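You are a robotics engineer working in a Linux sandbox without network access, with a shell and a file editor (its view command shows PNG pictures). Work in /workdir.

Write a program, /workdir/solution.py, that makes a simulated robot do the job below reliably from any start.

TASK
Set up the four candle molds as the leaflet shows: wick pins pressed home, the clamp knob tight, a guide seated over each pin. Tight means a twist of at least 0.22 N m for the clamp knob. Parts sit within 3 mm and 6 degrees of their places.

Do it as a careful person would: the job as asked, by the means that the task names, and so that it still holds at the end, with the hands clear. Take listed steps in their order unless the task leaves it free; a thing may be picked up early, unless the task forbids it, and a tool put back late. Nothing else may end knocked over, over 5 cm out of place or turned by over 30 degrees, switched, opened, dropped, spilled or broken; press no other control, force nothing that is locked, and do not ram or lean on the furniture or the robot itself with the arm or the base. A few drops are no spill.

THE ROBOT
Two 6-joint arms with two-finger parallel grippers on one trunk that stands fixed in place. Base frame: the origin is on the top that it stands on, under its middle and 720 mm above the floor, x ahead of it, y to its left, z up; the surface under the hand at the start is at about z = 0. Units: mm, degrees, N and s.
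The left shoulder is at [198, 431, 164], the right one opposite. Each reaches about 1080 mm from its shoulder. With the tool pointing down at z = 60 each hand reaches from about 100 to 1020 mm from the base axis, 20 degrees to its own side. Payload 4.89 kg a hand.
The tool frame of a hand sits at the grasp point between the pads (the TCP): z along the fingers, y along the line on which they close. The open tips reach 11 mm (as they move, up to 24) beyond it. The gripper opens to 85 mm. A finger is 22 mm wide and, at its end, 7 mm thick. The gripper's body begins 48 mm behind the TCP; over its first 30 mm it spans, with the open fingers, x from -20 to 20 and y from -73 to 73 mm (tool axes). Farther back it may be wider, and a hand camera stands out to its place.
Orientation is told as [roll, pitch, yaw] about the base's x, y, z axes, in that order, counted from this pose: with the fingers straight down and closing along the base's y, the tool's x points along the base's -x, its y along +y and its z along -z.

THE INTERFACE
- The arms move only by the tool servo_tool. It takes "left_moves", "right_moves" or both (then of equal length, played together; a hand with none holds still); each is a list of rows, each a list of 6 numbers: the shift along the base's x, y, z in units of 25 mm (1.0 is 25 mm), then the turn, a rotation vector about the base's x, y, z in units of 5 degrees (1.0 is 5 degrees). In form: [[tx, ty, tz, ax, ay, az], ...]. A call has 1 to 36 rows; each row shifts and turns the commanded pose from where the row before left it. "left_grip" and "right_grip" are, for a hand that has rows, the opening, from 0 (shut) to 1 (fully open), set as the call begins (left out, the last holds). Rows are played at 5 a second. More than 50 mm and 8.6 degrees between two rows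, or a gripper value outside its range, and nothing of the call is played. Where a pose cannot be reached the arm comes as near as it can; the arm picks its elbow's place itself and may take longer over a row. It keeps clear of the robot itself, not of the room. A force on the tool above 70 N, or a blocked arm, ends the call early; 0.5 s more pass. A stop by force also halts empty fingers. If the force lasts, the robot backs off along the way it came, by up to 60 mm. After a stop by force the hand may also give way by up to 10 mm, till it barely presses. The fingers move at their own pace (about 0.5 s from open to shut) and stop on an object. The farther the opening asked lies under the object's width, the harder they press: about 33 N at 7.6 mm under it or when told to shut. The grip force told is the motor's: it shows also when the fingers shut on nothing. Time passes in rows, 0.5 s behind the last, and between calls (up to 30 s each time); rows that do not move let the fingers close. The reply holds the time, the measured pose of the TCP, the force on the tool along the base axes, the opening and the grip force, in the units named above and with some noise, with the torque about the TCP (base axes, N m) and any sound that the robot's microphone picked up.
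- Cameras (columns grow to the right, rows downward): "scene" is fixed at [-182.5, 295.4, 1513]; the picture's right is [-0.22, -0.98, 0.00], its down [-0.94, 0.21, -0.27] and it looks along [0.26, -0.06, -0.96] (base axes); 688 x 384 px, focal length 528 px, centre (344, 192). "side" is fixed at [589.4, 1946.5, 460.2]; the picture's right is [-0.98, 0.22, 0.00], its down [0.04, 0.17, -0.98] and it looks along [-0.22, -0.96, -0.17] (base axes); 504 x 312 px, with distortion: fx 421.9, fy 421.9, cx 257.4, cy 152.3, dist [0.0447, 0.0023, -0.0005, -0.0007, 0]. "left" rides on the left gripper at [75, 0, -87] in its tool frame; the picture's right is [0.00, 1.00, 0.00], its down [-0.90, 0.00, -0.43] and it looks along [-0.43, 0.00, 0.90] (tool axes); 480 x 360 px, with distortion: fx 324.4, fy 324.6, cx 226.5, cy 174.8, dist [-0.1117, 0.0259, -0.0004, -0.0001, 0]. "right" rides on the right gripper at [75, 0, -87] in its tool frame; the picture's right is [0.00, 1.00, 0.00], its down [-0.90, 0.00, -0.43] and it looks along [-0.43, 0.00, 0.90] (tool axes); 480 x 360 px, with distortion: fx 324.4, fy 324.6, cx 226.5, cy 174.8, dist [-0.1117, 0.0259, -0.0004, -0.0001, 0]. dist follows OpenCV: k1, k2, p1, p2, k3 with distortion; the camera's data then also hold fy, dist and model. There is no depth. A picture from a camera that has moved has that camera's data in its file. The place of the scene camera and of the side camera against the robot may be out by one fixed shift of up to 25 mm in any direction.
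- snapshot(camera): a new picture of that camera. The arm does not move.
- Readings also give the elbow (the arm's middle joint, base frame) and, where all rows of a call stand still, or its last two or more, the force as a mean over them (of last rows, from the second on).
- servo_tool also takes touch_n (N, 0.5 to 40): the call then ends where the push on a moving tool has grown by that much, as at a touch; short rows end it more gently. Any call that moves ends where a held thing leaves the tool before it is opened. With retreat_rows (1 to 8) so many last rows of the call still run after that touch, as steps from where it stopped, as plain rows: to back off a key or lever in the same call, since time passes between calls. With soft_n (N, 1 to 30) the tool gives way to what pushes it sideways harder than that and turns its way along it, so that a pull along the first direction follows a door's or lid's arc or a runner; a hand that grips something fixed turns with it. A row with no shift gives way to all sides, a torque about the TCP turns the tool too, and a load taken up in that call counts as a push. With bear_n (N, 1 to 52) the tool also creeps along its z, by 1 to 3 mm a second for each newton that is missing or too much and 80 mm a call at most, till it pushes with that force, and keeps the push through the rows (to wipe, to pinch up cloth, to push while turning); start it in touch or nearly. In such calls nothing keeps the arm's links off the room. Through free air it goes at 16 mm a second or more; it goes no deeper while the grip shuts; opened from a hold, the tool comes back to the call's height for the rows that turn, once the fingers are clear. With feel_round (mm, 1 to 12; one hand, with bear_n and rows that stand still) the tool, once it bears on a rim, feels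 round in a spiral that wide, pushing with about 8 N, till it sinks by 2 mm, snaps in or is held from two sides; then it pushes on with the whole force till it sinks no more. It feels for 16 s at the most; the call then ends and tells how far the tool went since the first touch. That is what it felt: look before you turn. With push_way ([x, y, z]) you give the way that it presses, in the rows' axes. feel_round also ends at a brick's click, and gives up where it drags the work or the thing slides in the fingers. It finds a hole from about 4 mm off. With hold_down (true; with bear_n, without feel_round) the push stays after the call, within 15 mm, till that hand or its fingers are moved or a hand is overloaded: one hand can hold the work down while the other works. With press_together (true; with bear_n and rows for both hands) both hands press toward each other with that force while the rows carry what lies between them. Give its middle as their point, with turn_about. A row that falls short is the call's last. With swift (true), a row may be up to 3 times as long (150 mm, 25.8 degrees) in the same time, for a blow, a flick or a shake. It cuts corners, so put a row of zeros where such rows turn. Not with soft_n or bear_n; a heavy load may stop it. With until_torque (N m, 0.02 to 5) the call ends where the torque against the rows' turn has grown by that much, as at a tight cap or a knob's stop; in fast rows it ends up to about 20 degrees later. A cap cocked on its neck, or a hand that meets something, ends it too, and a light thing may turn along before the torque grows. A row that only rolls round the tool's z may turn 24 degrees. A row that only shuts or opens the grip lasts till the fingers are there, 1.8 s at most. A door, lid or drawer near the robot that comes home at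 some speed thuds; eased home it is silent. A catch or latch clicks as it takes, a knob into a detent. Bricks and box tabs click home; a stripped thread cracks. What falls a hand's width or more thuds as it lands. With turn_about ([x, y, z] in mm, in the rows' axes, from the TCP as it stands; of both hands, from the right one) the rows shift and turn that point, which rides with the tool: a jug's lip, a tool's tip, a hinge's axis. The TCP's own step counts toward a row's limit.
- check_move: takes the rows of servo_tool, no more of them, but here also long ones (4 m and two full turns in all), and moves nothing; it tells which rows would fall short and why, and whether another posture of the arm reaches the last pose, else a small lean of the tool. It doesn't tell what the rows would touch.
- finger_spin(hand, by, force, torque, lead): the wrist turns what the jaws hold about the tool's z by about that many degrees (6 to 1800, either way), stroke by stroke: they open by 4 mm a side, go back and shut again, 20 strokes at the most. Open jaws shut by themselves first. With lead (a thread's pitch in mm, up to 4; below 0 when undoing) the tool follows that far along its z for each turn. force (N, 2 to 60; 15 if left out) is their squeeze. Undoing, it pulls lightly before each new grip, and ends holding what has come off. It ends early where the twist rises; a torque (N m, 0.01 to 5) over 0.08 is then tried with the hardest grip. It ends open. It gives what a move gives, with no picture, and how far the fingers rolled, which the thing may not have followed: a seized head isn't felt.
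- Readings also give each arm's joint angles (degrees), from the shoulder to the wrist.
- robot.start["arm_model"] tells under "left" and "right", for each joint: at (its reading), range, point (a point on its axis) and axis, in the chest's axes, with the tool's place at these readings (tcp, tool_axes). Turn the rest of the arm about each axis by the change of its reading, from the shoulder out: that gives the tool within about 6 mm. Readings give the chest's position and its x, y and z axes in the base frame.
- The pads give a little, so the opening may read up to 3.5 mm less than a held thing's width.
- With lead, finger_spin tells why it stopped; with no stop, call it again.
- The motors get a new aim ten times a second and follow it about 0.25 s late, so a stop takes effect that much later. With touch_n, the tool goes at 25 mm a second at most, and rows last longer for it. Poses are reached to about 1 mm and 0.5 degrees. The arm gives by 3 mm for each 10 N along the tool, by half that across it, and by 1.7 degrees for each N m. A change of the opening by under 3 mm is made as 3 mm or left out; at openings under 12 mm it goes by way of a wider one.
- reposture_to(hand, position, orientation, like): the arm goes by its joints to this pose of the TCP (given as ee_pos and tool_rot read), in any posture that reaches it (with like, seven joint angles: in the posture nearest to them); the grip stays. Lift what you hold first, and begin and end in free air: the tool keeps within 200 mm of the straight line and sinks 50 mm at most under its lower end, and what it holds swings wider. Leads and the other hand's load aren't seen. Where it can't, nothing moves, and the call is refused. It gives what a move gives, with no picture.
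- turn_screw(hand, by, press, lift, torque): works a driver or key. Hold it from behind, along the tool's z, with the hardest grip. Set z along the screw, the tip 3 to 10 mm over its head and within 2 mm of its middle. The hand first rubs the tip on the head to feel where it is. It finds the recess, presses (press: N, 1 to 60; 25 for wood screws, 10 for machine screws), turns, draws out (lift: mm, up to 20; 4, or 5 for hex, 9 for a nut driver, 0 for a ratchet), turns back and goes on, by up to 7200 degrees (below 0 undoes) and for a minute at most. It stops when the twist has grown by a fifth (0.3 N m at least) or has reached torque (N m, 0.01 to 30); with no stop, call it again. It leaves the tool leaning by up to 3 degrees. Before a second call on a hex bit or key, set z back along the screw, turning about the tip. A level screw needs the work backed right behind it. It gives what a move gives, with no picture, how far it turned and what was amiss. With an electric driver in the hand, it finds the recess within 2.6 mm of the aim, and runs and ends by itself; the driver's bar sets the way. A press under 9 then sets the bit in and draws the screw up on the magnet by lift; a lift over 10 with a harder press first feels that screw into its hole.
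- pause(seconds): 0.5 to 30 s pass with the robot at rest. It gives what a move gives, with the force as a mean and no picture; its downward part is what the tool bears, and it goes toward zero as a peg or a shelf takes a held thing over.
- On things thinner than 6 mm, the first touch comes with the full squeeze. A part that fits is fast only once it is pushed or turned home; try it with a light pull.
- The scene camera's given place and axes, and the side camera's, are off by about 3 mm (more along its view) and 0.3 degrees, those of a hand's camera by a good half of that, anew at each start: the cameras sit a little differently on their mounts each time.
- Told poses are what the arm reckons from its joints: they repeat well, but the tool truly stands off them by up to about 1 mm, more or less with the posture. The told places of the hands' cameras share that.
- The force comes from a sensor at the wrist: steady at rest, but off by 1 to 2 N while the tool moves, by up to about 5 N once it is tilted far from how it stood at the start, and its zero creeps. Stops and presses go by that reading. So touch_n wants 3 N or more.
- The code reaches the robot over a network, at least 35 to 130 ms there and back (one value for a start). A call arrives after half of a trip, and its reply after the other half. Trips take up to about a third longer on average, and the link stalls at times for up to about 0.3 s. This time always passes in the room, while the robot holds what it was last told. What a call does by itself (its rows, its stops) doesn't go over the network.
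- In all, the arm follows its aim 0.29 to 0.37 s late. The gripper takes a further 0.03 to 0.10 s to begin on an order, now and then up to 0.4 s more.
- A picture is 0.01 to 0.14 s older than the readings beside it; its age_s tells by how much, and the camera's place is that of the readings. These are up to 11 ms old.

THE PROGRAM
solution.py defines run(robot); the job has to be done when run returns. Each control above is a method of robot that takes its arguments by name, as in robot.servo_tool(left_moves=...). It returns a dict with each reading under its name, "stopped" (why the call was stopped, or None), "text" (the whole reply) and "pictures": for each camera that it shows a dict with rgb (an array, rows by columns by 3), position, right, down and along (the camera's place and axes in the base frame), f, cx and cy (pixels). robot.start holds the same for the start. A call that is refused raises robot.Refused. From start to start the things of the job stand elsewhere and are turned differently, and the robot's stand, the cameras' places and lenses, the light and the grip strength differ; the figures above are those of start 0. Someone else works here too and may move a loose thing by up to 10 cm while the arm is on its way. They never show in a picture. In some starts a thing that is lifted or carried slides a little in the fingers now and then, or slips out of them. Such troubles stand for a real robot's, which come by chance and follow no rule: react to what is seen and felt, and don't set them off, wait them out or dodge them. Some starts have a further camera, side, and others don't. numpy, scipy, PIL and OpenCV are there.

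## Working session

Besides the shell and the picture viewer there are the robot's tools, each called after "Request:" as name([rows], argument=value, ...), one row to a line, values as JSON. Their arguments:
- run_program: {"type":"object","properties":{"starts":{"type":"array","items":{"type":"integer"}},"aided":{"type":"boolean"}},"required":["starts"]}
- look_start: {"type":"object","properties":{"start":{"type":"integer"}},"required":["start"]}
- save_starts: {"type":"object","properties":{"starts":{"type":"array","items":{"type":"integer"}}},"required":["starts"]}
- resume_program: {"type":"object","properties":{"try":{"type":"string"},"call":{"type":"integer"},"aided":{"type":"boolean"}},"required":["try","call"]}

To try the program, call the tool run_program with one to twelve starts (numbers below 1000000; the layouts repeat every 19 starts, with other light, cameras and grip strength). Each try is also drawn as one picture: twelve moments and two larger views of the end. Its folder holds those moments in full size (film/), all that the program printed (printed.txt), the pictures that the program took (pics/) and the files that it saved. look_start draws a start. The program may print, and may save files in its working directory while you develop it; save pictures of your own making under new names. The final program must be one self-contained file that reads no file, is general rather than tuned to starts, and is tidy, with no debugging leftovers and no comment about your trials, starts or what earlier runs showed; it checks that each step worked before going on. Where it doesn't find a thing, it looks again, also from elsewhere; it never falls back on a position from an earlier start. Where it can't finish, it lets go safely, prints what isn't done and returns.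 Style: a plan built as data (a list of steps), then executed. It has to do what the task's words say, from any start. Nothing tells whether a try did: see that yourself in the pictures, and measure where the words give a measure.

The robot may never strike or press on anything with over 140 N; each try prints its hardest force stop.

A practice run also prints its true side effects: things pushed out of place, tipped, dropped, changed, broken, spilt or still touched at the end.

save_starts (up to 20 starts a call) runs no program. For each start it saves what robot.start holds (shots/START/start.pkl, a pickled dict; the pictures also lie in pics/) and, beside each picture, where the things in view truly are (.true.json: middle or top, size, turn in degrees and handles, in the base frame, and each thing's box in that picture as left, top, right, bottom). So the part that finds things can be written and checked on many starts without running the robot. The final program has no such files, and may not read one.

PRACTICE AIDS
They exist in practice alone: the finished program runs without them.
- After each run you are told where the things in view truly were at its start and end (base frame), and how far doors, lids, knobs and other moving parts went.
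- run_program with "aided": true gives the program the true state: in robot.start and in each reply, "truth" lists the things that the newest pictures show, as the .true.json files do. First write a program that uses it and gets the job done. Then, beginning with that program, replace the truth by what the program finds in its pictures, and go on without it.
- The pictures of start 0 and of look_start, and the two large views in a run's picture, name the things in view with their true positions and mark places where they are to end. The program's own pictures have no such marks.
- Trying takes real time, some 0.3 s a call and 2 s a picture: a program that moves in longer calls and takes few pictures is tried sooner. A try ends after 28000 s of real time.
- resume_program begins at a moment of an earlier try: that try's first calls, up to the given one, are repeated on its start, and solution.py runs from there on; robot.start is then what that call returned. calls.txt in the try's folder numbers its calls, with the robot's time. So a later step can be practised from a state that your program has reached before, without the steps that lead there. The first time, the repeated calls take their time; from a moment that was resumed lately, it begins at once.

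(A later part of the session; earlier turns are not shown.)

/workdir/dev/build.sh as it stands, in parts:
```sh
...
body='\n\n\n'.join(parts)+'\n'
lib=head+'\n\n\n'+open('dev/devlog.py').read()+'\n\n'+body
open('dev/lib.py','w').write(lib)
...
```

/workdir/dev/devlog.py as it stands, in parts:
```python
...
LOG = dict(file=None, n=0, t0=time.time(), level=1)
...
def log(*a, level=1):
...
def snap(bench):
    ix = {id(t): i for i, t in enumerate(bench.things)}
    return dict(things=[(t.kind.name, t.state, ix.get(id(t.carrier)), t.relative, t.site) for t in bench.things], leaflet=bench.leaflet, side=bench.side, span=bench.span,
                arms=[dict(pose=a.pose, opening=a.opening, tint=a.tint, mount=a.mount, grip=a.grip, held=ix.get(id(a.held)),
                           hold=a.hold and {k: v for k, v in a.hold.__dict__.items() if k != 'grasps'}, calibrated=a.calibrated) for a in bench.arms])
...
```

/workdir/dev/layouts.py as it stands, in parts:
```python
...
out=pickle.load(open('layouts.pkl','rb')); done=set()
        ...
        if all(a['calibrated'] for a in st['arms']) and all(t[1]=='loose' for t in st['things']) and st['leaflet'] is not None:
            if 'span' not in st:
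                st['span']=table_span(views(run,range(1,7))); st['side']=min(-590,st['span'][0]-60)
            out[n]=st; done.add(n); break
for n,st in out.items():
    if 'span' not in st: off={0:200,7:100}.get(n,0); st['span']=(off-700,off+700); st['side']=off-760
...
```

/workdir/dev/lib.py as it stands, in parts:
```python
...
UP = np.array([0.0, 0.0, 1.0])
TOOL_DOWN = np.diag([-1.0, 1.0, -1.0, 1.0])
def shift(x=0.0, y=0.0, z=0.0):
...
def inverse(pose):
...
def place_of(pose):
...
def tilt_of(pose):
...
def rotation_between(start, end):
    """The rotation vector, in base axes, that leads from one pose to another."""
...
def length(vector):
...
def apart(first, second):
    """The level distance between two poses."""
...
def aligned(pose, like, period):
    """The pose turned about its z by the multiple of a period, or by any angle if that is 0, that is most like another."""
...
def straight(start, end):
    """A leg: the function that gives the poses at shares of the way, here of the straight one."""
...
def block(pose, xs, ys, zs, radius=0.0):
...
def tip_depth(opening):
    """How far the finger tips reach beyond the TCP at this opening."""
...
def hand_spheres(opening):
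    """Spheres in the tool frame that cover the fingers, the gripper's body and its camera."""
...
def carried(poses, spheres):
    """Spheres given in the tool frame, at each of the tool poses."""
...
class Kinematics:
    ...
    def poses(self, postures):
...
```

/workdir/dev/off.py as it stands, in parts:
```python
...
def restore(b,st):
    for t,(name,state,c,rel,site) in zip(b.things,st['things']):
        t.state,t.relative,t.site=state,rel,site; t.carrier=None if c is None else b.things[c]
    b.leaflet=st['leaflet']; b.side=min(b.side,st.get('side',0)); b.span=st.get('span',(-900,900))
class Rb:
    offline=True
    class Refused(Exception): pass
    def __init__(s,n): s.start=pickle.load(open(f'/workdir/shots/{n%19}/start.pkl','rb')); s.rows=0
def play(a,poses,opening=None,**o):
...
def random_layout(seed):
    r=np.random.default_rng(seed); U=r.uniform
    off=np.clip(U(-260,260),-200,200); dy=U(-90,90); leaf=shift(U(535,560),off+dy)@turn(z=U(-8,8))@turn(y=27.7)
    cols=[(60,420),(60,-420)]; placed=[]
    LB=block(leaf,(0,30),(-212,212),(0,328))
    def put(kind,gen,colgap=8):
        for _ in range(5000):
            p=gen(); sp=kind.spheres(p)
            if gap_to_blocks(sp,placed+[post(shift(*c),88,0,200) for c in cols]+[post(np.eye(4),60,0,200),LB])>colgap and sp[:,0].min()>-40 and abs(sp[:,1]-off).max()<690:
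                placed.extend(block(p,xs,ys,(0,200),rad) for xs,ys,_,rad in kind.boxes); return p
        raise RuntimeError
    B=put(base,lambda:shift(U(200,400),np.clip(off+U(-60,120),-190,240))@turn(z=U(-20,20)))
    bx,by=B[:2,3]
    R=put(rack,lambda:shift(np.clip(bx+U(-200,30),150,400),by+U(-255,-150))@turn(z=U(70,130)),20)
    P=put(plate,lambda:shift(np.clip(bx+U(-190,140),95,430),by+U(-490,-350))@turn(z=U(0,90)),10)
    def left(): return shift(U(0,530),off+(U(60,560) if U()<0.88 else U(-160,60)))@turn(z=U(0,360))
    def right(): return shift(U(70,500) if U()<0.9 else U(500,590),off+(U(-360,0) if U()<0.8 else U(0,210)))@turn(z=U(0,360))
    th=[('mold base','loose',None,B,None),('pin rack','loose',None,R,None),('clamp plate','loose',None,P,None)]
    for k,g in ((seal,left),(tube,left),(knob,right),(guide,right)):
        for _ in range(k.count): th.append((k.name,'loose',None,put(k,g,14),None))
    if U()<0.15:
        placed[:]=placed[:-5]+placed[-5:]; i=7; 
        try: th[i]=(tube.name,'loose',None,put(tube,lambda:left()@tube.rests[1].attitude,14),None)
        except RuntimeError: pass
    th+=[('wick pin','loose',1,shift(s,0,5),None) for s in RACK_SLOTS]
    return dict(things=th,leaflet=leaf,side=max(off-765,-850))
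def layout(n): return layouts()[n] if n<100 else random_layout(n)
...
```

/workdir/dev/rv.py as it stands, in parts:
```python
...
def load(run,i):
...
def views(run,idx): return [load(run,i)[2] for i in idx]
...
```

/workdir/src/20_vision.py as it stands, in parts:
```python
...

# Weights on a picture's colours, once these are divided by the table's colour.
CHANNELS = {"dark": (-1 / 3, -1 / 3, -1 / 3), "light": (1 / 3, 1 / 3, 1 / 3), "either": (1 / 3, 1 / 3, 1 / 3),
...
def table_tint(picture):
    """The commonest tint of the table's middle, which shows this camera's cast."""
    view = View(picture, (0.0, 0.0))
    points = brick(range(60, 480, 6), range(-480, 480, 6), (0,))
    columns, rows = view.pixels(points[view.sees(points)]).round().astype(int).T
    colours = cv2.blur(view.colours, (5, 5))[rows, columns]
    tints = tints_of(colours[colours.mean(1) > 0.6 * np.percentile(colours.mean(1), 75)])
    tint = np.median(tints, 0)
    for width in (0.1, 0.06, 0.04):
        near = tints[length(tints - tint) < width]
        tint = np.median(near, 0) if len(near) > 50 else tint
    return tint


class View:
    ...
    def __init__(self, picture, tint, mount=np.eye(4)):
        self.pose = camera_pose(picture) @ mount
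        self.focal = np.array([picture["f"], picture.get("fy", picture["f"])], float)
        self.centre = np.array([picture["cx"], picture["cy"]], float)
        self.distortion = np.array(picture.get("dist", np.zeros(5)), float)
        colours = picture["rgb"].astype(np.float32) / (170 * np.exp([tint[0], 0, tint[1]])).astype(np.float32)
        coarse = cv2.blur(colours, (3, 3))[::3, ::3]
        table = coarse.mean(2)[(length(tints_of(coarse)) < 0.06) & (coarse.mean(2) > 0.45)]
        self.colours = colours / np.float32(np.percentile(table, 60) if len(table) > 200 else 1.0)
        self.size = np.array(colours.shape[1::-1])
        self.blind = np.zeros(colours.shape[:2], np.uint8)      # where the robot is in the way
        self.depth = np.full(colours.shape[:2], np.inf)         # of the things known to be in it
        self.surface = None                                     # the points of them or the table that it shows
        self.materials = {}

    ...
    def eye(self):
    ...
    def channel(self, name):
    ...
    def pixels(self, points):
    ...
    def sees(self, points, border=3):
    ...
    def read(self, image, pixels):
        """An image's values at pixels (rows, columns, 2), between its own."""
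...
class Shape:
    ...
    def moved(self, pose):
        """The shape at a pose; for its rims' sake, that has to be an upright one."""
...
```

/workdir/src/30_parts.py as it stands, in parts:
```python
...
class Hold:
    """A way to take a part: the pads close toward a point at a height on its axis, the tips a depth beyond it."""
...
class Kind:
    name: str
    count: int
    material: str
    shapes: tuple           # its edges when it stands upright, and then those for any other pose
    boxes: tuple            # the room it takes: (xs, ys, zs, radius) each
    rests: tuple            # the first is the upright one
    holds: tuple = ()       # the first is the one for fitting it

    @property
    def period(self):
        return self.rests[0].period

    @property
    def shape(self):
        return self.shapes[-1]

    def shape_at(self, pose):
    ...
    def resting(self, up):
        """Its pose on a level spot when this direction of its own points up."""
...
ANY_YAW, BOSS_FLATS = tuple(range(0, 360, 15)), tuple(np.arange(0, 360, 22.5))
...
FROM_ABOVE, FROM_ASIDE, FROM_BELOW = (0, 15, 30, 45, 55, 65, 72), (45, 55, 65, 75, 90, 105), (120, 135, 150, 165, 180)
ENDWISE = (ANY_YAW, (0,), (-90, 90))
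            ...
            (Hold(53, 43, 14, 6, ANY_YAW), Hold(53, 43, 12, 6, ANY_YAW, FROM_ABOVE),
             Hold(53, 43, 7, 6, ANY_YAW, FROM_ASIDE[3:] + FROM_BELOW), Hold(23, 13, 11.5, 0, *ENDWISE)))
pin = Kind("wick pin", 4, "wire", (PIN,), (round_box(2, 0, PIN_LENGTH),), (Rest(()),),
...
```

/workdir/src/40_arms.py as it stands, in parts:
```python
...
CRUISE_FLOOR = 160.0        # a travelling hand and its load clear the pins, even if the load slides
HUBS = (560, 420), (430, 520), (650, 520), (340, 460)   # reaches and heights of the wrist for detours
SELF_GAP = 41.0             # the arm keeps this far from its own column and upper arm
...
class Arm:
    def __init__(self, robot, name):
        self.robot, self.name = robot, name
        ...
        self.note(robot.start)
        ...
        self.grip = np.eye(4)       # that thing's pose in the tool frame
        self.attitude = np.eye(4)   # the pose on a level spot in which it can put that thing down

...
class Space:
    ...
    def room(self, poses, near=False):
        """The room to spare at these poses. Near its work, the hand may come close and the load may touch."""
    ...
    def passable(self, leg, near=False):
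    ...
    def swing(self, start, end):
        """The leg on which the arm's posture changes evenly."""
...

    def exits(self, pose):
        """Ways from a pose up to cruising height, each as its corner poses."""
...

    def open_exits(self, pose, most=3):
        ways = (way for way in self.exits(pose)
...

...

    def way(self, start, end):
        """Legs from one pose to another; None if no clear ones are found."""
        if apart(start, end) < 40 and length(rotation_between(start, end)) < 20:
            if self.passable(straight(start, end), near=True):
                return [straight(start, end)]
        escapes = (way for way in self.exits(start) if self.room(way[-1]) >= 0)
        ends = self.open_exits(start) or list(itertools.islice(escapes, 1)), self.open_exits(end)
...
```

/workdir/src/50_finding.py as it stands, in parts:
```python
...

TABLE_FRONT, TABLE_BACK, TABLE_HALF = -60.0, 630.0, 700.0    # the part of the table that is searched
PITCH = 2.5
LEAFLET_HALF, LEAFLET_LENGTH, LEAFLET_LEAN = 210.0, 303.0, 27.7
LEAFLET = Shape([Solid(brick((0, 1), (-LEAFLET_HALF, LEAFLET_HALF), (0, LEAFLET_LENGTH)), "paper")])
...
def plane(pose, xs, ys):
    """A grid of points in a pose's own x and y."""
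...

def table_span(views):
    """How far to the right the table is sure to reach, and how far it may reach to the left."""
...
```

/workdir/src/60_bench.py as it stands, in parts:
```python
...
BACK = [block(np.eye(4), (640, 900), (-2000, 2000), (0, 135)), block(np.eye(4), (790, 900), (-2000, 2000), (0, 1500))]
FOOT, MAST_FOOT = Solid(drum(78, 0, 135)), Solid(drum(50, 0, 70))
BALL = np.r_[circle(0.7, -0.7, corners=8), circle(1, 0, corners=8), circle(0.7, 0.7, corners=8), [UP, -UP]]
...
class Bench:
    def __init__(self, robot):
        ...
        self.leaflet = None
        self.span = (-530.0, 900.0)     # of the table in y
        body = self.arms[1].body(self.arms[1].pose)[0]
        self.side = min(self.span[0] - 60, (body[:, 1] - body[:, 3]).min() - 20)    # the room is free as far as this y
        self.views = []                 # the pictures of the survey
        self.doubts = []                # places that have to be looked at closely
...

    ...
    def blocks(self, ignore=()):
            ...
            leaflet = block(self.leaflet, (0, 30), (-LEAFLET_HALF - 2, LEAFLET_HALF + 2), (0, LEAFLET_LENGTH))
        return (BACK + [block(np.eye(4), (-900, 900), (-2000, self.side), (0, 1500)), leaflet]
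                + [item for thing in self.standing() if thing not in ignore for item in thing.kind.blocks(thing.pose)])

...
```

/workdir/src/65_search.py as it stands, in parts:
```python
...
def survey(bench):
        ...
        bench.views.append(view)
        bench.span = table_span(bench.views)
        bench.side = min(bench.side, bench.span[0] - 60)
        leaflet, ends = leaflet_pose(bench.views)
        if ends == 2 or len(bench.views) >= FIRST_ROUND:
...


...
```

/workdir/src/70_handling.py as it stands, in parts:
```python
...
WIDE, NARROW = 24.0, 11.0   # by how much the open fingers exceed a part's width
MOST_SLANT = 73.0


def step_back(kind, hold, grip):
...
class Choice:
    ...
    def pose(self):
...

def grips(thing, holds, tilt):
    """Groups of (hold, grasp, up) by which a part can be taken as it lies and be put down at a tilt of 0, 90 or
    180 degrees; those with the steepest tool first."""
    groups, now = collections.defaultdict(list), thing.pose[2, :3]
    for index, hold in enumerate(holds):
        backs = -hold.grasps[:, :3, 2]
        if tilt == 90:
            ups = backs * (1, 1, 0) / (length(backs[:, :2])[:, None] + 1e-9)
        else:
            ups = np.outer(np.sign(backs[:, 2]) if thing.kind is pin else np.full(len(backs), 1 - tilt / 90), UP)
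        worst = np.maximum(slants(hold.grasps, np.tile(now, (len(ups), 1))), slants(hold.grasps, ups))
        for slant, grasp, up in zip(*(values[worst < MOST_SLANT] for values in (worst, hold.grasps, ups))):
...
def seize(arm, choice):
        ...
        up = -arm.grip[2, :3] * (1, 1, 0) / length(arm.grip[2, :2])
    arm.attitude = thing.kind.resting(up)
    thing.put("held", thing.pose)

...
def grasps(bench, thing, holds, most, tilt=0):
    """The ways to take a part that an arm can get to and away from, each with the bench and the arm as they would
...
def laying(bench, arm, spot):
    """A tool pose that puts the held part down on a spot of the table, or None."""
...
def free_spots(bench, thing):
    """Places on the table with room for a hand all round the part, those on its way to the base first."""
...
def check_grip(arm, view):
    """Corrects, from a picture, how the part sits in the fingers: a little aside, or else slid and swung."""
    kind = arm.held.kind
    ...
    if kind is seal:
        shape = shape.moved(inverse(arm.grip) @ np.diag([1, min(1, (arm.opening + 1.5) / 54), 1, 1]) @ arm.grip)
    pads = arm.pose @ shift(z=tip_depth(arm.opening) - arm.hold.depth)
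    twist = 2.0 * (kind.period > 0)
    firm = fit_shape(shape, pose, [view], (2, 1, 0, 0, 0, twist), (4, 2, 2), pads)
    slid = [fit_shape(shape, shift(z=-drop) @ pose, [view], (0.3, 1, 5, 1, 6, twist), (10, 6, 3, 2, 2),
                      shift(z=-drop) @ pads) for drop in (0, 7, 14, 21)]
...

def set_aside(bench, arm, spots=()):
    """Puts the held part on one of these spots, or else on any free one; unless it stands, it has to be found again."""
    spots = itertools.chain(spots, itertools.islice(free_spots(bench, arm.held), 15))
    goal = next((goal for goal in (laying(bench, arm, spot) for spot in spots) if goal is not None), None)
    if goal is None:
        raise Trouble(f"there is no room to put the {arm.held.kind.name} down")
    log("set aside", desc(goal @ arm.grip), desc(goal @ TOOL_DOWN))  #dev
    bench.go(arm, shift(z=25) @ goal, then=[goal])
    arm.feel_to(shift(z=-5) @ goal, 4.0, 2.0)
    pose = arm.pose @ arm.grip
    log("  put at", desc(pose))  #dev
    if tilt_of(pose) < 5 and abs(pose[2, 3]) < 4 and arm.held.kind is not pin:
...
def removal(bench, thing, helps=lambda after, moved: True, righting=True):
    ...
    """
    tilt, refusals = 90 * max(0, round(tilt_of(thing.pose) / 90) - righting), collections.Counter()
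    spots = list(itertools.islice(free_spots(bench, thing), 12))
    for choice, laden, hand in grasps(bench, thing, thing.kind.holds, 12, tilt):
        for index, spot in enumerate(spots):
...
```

View /tmp/a.png

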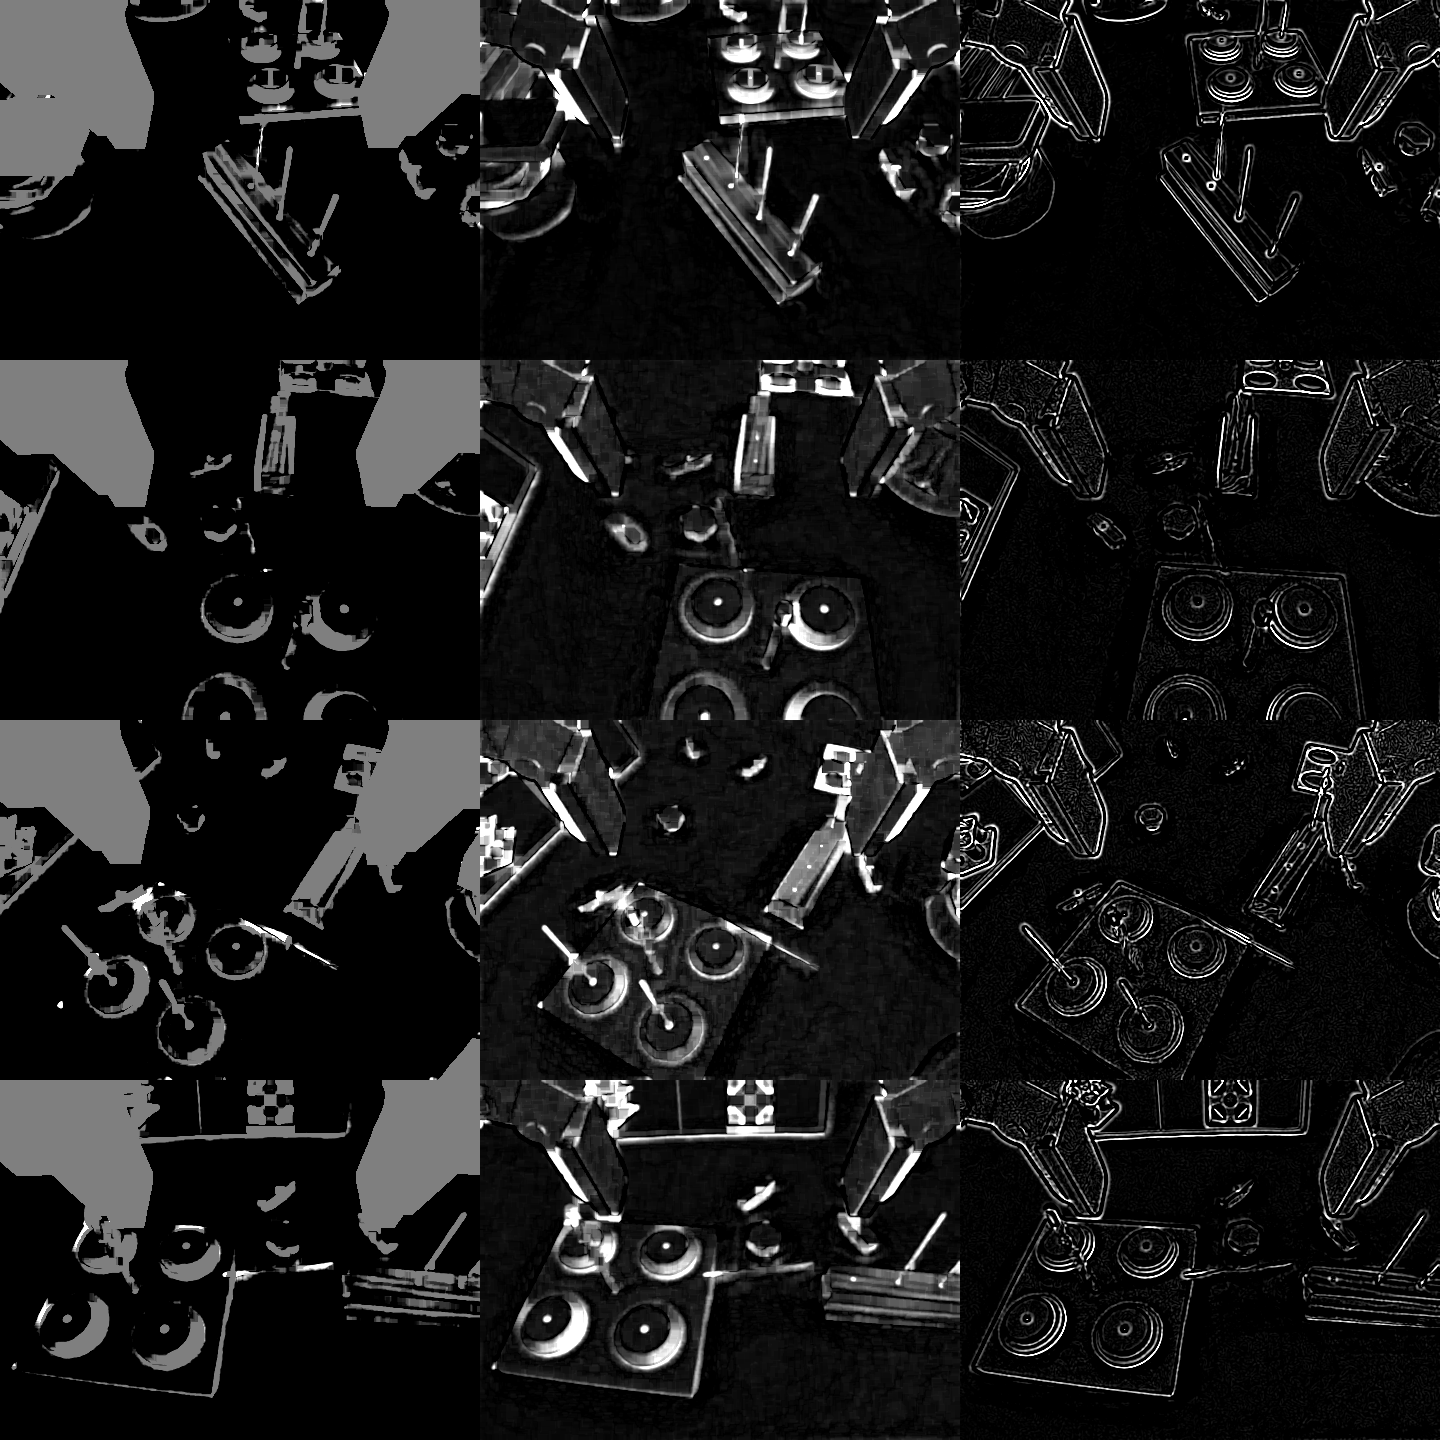

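```bash
cd /workdir; cp -r src src_ctx7; python3 - <<'E'
import re
def sub(f,a,b,n=1):
    p='src/'+f; s=open(p).read(); assert s.count(a)>=1,(f,a); assert n!=1 or s.count(a)==1,(f,a,s.count(a)); open(p,'w').write(s.replace(a,b))
# saturation
sub('20_vision.py','''    colours = cv2.blur(view.colours, (5, 5))[rows, columns]
    tints =''','''    colours, unclipped = cv2.blur(view.colours, (5, 5))[rows, columns], picture["rgb"][rows, columns].max(1) < CLIPPED
    colours = colours[unclipped] if unclipped.sum() > 300 else colours
    tints =''')
sub('20_vision.py','''        coarse = cv2.blur(colours, (3, 3))[::3, ::3]
''','''        colours = np.where(picture["rgb"] >= CLIPPED, colours.max(2, keepdims=True), colours)
        coarse = cv2.blur(colours, (3, 3))[::3, ::3]
''')
sub('20_vision.py','''# Weights on a picture's colours''','''CLIPPED = 246   # a colour this bright may truly be brighter still
# Weights on a picture's colours''')
# table edge
s=open('src/50_finding.py').read()
s=s[:s.index('def table_span')]+'''def table_ends(view):
    """The y at which a picture shows long steps in brightness to either side, as the table's ends make them."""
    ys = np.arange(-950.0, 951.0, 3.0)
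    points = plane(np.eye(4), np.arange(100.0, 620.0, 8.0), ys)
    light, seen = np.log(view.read(view.channel("light"), view.pixels(points)).clip(0.02)), view.sees(points)
    seen = seen[:, 4:] & seen[:, :-4]
    steps = (seen & (abs(light[:, 4:] - light[:, :-4]) > 0.28)).sum(0)
    return [y + 6 * np.sign(y) for y in ys[2:-2][steps > np.maximum(25, seen.sum(0) / 2)] if abs(y) > LEAST_REACH - 30]
'''
open('src/50_finding.py','w').write(s)
sub('50_finding.py','''PITCH = 2.5
''','''LEAST_REACH = 500.0                                         # to either side, the table reaches at least so far
PITCH = 2.5
''')
sub('50_finding.py','''700.0    # the part''','''700.0   # the part''')
sub('65_search.py','''        bench.span = table_span(bench.views)
        bench.side = min(bench.side, bench.span[0] - 60)
''','''        end = min((end for view in bench.views for end in table_ends(view)), key=abs, default=None)
        if end is not None:
            bench.span = sorted((end, end - np.sign(end) * 2 * TABLE_HALF))
''')
sub('60_bench.py','''        self.span = (-530.0, 900.0)     # of the table in y
        body = self.arms[1].body(self.arms[1].pose)[0]
        self.side = min(self.span[0] - 60, (body[:, 1] - body[:, 3]).min() - 20)    # the room is free as far as this y
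''','''        body = self.arms[1].body(self.arms[1].pose)[0]
        self.span = (min(-LEAST_REACH, (body[:, 1] - body[:, 3]).min() + 70), 900.0)    # of the table in y
''')
sub('60_bench.py','''        return (BACK + [block(np.eye(4), (-900, 900), (-2000, self.side), (0, 1500)), leaflet]
''','''        return (BACK + [replace(item, pose=shift(y=self.span[0]) @ item.pose) for item in SIDE] + [leaflet]
''')
sub('60_bench.py','''FOOT, MAST_FOOT =''','''# The wall beyond the table's right end, and the window in it.
SIDE = [block(np.eye(4), (-900, 900), (-2000, -90), (0, 1500)), block(np.eye(4), (-900, -60), (-2000, -48), (0, 1500))]
FOOT, MAST_FOOT =''')
# in-hand check
sub('70_handling.py','''a little aside, or else slid and swung."""''','''a little aside, or else slid down."""''')
sub('70_handling.py','''        shape = shape.moved(inverse(arm.grip) @ np.diag([1, min(1, (arm.opening + 1.5) / 54), 1, 1]) @ arm.grip)
    pads = arm.pose @ shift(z=tip_depth(arm.opening) - arm.hold.depth)
''','''        squash = max(0.0, 1 - (arm.opening + 1.5) / 54)
        shape = shape.moved(inverse(arm.grip) @ np.diag([1 + BULGE * squash, 1 - squash, 1, 1]) @ arm.grip)
    pads = arm.pose @ shift(z=tip_depth(arm.opening) - arm.hold.depth)
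''')
sub('70_handling.py','(0.3, 1, 5, 1, 6, twist)','(0.3, 1, 5, 0, 0, twist)')
sub('70_handling.py','''MOST_SLANT = 73.0
''','''MOST_SLANT = 73.0
BULGE = 0.5                 # a squeezed seal widens by this share of what it narrows
''')
for f in ('dev/devlog.py',):
    s=open(f).read().replace('side=bench.side, ',''); open(f,'w').write(s)
E
dev/build.sh; cd dev; python3 - <<'E'
s=open('off.py').read()
s=s.replace("b.leaflet=st['leaflet']; b.side=min(b.side,st.get('side',0)); b.span=st.get('span',(-900,900))",
"b.leaflet=st['leaflet']; b.span=st['span'] if 'side' not in st else (OFF[b.robot.n%19]-700,OFF[b.robot.n%19]+700)")
s=s.replace("class Rb:","OFF=[200,0,100,100,200,200,200,200,0,200,-100,-200,200,100,0,0,-100,100,200]\nclass Rb:")
s=s.replace("s.rows=0","s.rows=0; s.n=n")
s=s.replace("side=max(off-765,-850))","span=(off-700,off+700))")
open('off.py','w').write(s)
E
cat > /tmp/o.py <<'E'
import sys; sys.path.insert(0,'/workdir/dev')
from rv import *
import re
lib.LOG['level']=0
for run in sorted(r.split('/')[-1] for r in glob.glob('../runs/02[4689]_start*')):
    e=[min(table_ends(v),key=abs,default=None) for v in views(run,range(1,7))]; n=int(run.split('start')[1])%19
    e=min([x for x in e if x is not None],key=abs,default=None); print(run[-2:],'-' if e is None else int(e-np.sign(e)*700-OFF[n]),end=' | ')
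print()
cases=[]
for f in glob.glob('../runs/02[89]*/log.txt'):
    t=open(f).read().splitlines(); kind=None
    for i,l in enumerate(t):
        if l.startswith('take'): kind=l.split()[2]
        if 'in hand' in l and kind=='seal': cases.append((f.split('/')[2],int(t[i-1].split()[0][2:])))
L=[load(*c) for c in cases]
for k in (0,.3,.5,.7,1):
    lib.BULGE=k; out=[]; lib.log=lambda *a,**kw:out.append(a)
    for b,arm,v in L:
        g=arm.grip; check_grip(arm,v); arm.grip=g
    print(k,'firm %.2f min %.2f'%(np.mean([o[2] for o in out]),min(o[2] for o in out)),'slid %.2f'%np.mean([max(o[3]) for o in out]),[(o[1],o[2],max(o[3]),o[4]) for o in out if 'SLID' in o[0]])
E
OMP_NUM_THREADS=1 python3 /tmp/o.py
```

```text
Traceback (most recent call last):
  File "/tmp/o.py", line 6, in <module>
    e=[min(table_ends(v),key=abs,default=None) for v in views(run,range(1,7))]; n=int(run.split('start')[1])%19
                                                        ~~~~~^^^^^^^^^^^^^^^^
  File "/workdir/dev/rv.py", line 18, in views
    def views(run,idx): return [load(run,i)[2] for i in idx]
                                ~~~~^^^^^^^
  File "/workdir/dev/rv.py", line 11, in load
    r=Snap(n); r.picture=pic; b=Bench(r); st=d['state']; restore(b,st)
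                                                         ~~~~~~~^^^^^^
  File "/workdir/dev/off.py", line 9, in restore
    b.leaflet=st['leaflet']; b.span=st['span'] if 'side' not in st else (OFF[b.robot.n%19]-700,OFF[b.robot.n%19]+700)
                                    ~~^^^^^^^^
KeyError: 'span'
```

```bash
cd /workdir/dev; sed -i "s/b.span=st\['span'\] if 'side' not in st else/b.span=st['span'] if 'side' not in st and 'span' in st else/" off.py; OMP_NUM_THREADS=1 python3 /tmp/o.py
```

```text
10 -2 | 11 -1 | 12 3 | t7 0 | 20 -1 | 21 1 | 22 -2 | 23 -3 | 24 -5 | 25 1 | 27 0 | 28 0 | 32 1 | 34 0 | 35 -2 | 36 -4 | 21 1 | 27 0 | 33 -3 | 19 -3 | 22 -2 | 24 -3 | 25 0 | 26 3 | 29 -2 | 30 2 | 31 0 | 36 -2 | 37 0 | 
0 firm 0.89 min 0.42 slid 0.90 [('(-0.2 0.2 1.7 | 0.0 0.0 0.0)', 0.42, 0.69, 46.0)]
0.3 firm 0.80 min 0.33 slid 0.81 [('(-0.3 -0.9 1.2 | -0.0 0.0 -0.0)', 0.46, 0.71, 46.9)]
0.5 firm 0.66 min 0.24 slid 0.70 [('(-0.5 -0.6 2.0 | 0.0 0.0 0.0)', 0.6, 0.84, 48.6), ('(-1.0 -0.3 0.6 | 0.0 0.0 -0.0)', 0.69, 0.94, 48.4)]
0.7 firm 0.50 min 0.16 slid 0.59 [('(-0.7 -0.5 1.6 | -0.0 0.0 -0.0)', 0.58, 0.83, 49.3), ('(-0.0 -0.2 2.8 | -0.0 0.0 -0.0)', 0.59, 0.87, 49.0), ('(-1.0 0.1 1.2 | -0.0 0.0 -0.0)', 0.6, 1.0, 49.7), ('(-0.2 -0.2 1.5 | 0.0 0.0 -0.0)', 0.37, 0.59, 48.9), ('(0.1 -0.8 1.8 | -0.0 0.0 -0.0)', 0.18, 0.43, 46.9), ('(-1.0 -0.3 0.9 | 0.0 0.0 -0.0)', 0.59, 0.98, 49.6)]
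1 firm 0.41 min 0.10 slid 0.47 [('(-0.0 0.6 1.8 | -0.0 0.0 0.0)', 0.28, 0.54, 48.6), ('(-0.1 0.5 1.8 | -0.0 0.0 -0.0)', 0.22, 0.51, 48.7), ('(-0.9 -0.1 1.1 | -0.0 0.0 0.0)', 0.58, 0.81, 50.4)]
```

```bash
cd /workdir; cat > dev/ed.py <<'E'
def sub(f,a,b,n=1):
    p='/workdir/src/'+f; s=open(p).read(); assert s.count(a)>=1,(f,a); assert n!=1 or s.count(a)==1,(f,a,s.count(a)); open(p,'w').write(s.replace(a,b))
def between(f,a,b,new):
    p='/workdir/src/'+f; s=open(p).read(); i=s.index(a); j=s.index(b,i) if b else len(s); open(p,'w').write(s[:i]+new+s[j:])
E
python3 - <<'E'
import sys; sys.path.insert(0,'dev')
from ed import *
sub('70_handling.py','''        squash = max(0.0, 1 - (arm.opening + 1.5) / 54)
        shape = shape.moved(inverse(arm.grip) @ np.diag([1 + BULGE * squash, 1 - squash, 1, 1]) @ arm.grip)
''','''        shape = shape.moved(inverse(arm.grip) @ np.diag([1, min(1, (arm.opening + 1.5) / 54), 1, 1]) @ arm.grip)
''')
sub('70_handling.py','''BULGE = 0.5                 # a squeezed seal widens by this share of what it narrows
''','')
# exits and low ways
between('40_arms.py','    def exits(self, pose):','    def open_exits','''    def lowest(self, pose):
        """The height of the lowest point of the hand and its load."""
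        groups = (carried(pose[None], spheres) for spheres in (hand_spheres(self.opening), self.load) if spheres is not None)
        return min((group[..., 2] - group[..., 3]).min() for group in groups)

    def exits(self, pose):
        """Ways from a pose up to cruising height, each as its corner poses."""
        outward = (place_of(pose) - self.arm.kinematics.shoulder) * (1, 1, 0)
        back = -pose[:3, 2] / max(-pose[2, 2], 0.3)
        for rise in CRUISE_FLOOR - self.lowest(pose) + np.array([0, 130, 250]):
            if rise < 3:
                yield [pose]
                continue
            yield [pose, shift(z=rise) @ pose]
            if pose[2, 2] > -0.95:
                yield [pose, shift(z=rise) @ aligned(shift(*place_of(pose)) @ TOOL_DOWN, pose, 0)]
            for clear in (60, 100):
                if clear < rise:
                    middle, aside = shift(*clear * back) @ pose, 90 if length(outward) < 550 else -90
                    yield [pose, middle, shift(*outward * aside / length(outward) + (rise - clear) * UP) @ middle]

''')
sub('40_arms.py','''    def way(self, start, end):
        """Legs from one pose to another; None if no clear ones are found."""
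        if apart(start, end) < 40 and length(rotation_between(start, end)) < 20:
            if self.passable(straight(start, end), near=True):
                return [straight(start, end)]
''','''    def low_way(self, start, end):
        """Legs that keep a load close over the table, so that it would not fall far; None if none are clear."""
        across = np.cross(UP, place_of(end) - place_of(start)) / max(apart(start, end), 1.0)
        for floor in (floor for floor in LOW_FLOORS if floor > self.lowest(end) - 22):
            first, last = (shift(z=max(0.0, floor - self.lowest(pose))) @ pose for pose in (start, end))
            up, down = straight(start, first), straight(last, end)
            if not (self.passable(up, near=True) and self.passable(down, near=True)):
                continue
            middle = self.swing(first, last)(np.array([0.5]))[0]
            for vias in [[]] + [[shift(*aside * across) @ middle] for aside in (60, -60, 120, -120, 190, -190)]:
                swings = [self.swing(a, b) for a, b in zip([first, *vias], [*vias, last])]
                if all(self.room(via) >= 0 for via in vias) and all(map(self.passable, swings)):
                    return [up, *swings, down]
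        return None

    def way(self, start, end):
        """Legs from one pose to another; None if no clear ones are found."""
        if apart(start, end) < 40 and length(rotation_between(start, end)) < 20:
            if self.passable(straight(start, end), near=True):
                return [straight(start, end)]
        if self.arm.held and not isinstance(self.arm, ImaginedArm) and (legs := self.low_way(start, end)):
            return legs
''')
sub('40_arms.py','''HUBS = (560''','''LOW_FLOORS = 40.0, 58.0, 98.0
HUBS = (560''')
# seal flip
sub('30_parts.py','''    holds: tuple = ()       # the first is the one for fitting it
''','''    holds: tuple = ()       # the first is the one for fitting it
    on_side: float = 90.0   # the tilt at which it is let go on its side; less for one that would roll over
''')
sub('30_parts.py','''             Hold(53, 43, 7, 6, ANY_YAW, FROM_ASIDE[3:] + FROM_BELOW), Hold(23, 13, 11.5, 0, *ENDWISE)))''',
'''             Hold(53, 43, 8, 6, ANY_YAW, FROM_ASIDE[3:] + (110, 125) + FROM_BELOW[1:]), Hold(23, 13, 11.5, 0, *ENDWISE)),
            on_side=56.0)''')
between('70_handling.py','def grips(thing, holds, tilt):','        worst =','''def grips(thing, holds, tilt):
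    """Groups of (hold, grasp, up) by which a part can be taken as it lies and be put down at a tilt; those with
    the steepest tool first."""
    groups, now = collections.defaultdict(list), thing.pose[2, :3]
    for index, hold in enumerate(holds):
        backs = -hold.grasps[:, :3, 2]
        sides = backs * (1, 1, 0) / (length(backs[:, :2])[:, None] + 1e-9)
        ups = np.sin(np.radians(tilt)) * sides + np.cos(np.radians(tilt)) * UP
        ups = np.outer(np.sign(backs[:, 2]), UP) if thing.kind is pin and tilt == 0 else ups
        ups[length(ups) < 0.99] = np.nan
''')
sub('70_handling.py','''    tilt, refusals = 90 * max(0, round(tilt_of(thing.pose) / 90) - righting), collections.Counter()
    spots = list(itertools.islice(free_spots(bench, thing), 12))
''','''    tilt = (0, thing.kind.on_side, 180)[max(0, round(tilt_of(thing.pose) / 90) - righting)]
    spots, refusals = list(itertools.islice(free_spots(bench, thing), 12)), collections.Counter()
''')
# put back
sub('40_arms.py','''        self.attitude = np.eye(4)   #''','''        self.source = None          # the tool's pose at which it took it
        self.attitude = np.eye(4)   #''')
sub('70_handling.py','''    arm.attitude = thing.kind.resting(up)
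''','''    arm.attitude, arm.source = thing.kind.resting(up), arm.pose
''')
between('70_handling.py','def set_aside(','    log("set aside"','''def set_aside(bench, arm, spots=()):
    """Puts the held part on one of these spots, or else on any free one, or else back where it was.

    Unless it then stands on the table, it has to be found again.
    """
    spots = itertools.chain(spots, itertools.islice(free_spots(bench, arm.held), 15))
    goal = next((goal for goal in (laying(bench, arm, spot) for spot in spots) if goal is not None), None)
    if goal is None:
        goal = arm.source
        bench.shunned.append(goal)
''')
E
dev/build.sh; cd dev; (OMP_NUM_THREADS=1 python3 off.py 0 1 2 4 5 7 8 9 10 > /tmp/off1.txt 2>&1 &) ; OMP_NUM_THREADS=1 python3 off.py 12 13 14 15 16 17 18 3 6 11 > /tmp/off2.txt 2>&1; sleep 20; cat /tmp/off1.txt /tmp/off2.txt | cut -c1-200
```

```text
0 ok seR seL seL1 > seL seL1 > seL piL piR piR piR tuL tuL tuL tuL1 > tuL plR1 > plR knL guR guL guR guR rows 798s cpu 22s
1 ok seL seL seR seL1 > seL piR piR piR piR tuL tuL tuL tuL plR1 > plR knR guR guR guR guR rows 707s cpu 18s
2 ok seL seR seL seL1 > seL piR piR piR piR tuL tuR tuL tuL1 > tuL plR knL guL guRn guR guR2 > guR rows 765s cpu 21s
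4 ok seR seL seL seL1 > seL piL piL piR piR tuL tuR tuL tuL plR1 > plR knL guL guL guR guR rows 698s cpu 18s
12 ok DRAW14 seL seR seL seL1 > seL piL piL piR piR tuL tuL tuL tuL1 > tuL plR1 > plR knL guR guR guR guR rows 746s cpu 21s
13 ok seR seR seL seL1n > seL piR piR piR piR tuL tuL tuL tuL plR1 > plR knR guLn guL guL guR rows 708s cpu 18s
14 ok seL seR seL seL piR piR piR piR tuL tuR tuL tuL1 > tuL plR1 > plR knR guR guR guR guR2n > guR rows 736s cpu 17s
15 ok seL seR seR seL1 > seL piR piR piR piR tuL tuL tuL tuL plR1 > plR knR guL guR guR guR rows 697s cpu 17s
16 ok seR seL seL seR piR piR piR piR tuL tuL tuL tuR plR knR guL guR guR guR1 > guR rows 707s cpu 18s
Traceback (most recent call last):
  File "/workdir/dev/off.py", line 89, in <module>
    b=setup(n,layout(n)); t0=time.time(); r,ev=execute(b,len(sys.argv)==2)
              ~~~~~~^^^
  File "/workdir/dev/off.py", line 85, in layout
    def layout(n): return layouts()[n] if n<100 else random_layout(n)
                          ~~~~~~~~~^^^
KeyError: 17
```

```bash
cd /workdir/dev; sleep 45; cat /tmp/off1.txt | tail -5 | cut -c1-200; python3 - <<'E'
s=open('layouts.py').read()
i=s.index("            if 'span' not in st:"); j=s.index("            out[n]=st")
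s=s[:i]+s[j:]
s=s[:s.index("for n,st in out.items():")]+"pickle.dump(out,open('layouts.pkl','wb')); print(sorted(done),sorted(out))\n"
open('layouts.py','w').write(s)
E
OMP_NUM_THREADS=1 python3 layouts.py;  (OMP_NUM_THREADS=1 python3 off.py 5 6 7 9 > /tmp/off1.txt 2>&1 &) ; OMP_NUM_THREADS=1 python3 off.py 17 18 3 11 12 > /tmp/off2.txt 2>&1; sleep 5; cat /tmp/off1.txt /tmp/off2.txt | cut -c1-200
```

```text
2 ok seL seR seL seL1 > seL piR piR piR piR tuL tuR tuL tuL1 > tuL plR knL guL guRn guR guR2 > guR rows 765s cpu 21s
4 ok seR seL seL seL1 > seL piL piL piR piR tuL tuR tuL tuL plR1 > plR knL guL guL guR guR rows 698s cpu 18s
5 ok seL seL seL1 > seL tuL > seL1 > seL piL piL piR piR tuL tuL tuL tuL1 > tuL plR1 > plR knL guL guR guR2 > guL guL2 > guL rows 838s cpu 44s
7 ok seL seR seL seL1 > seL piL piL piR piR tuL tuL tuL tuL1 > tuL plR1 > plR knL guL guR guL2 > guL guL2 > guL rows 815s cpu 24s
8 ok seL seL seR seL1 > seL piR piR piR piR tuL tuL tuL tuL plR1 > plR knR guR guR guR guR rows 667s cpu 16s
[0, 1, 2, 3, 4, 5, 6, 7, 8, 9, 10, 11, 12, 13, 14, 15, 16, 17, 18] [0, 1, 2, 3, 4, 5, 6, 7, 8, 9, 10, 11, 12, 13, 14, 15, 16, 17, 18]
5 ok seL seL seL1 > seL tuL > seL1 > seL piL piL piR piR tuL tuL tuL tuL1 > tuL plR1 > plR knL guL guR guR2 > guL guL2 > guL rows 835s cpu 62s
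6 ok seR seR seL seL1 > seL piL piR piR piR tuL tuL tuL tuL1 > tuL plR knL guL guL guR guL2 > guL rows 743s cpu 18s
7 ok seL seR seL seL1 > seL piL piL piR piR tuL tuL tuL tuL1 > tuL plR1 > plR knL guL guR guL2 > guL guL2 > guL rows 816s cpu 25s
9 ok seL seR seL seL piL piL piR piR tuL tuR tuL tuL1 > tuL plR1 > plR knL guL guL guL guR rows 752s cpu 22s

10 ok seL seR seL seL1 > seL piR piR piR piR tuR tuL tuL tuL plR1 > plL knR guR guL guL guL rows 774s cpu 31s
17 ok seL seR seL seR piL piR piR piR tuL tuL tuL tuL1 > tuL plR1 > plR knR guR guL guR guR rows 738s cpu 28s
18 ok seR seL seL seL piL piL piR piR tuL tuR tuL tuL1 > tuL plR knL guL guL guR guR1 > guR rows 709s cpu 27s
3 ok seR seL seL seL1 > seL piR piR piR piR tuL tuL tuL tuL plL knR guL guR guR guR rows 730s cpu 37s
11 ok seR seL seL seR piR piR piR piR tuR tuL tuL tuL plR knR guR guR guR guR rows 714s cpu 14s
12 ok seL seR seL seL1 > seL piL piL piR piR tuL tuL tuL tuL1 > tuL plR1 > plR knL guR guR guR guR rows 722s cpu 20s
```

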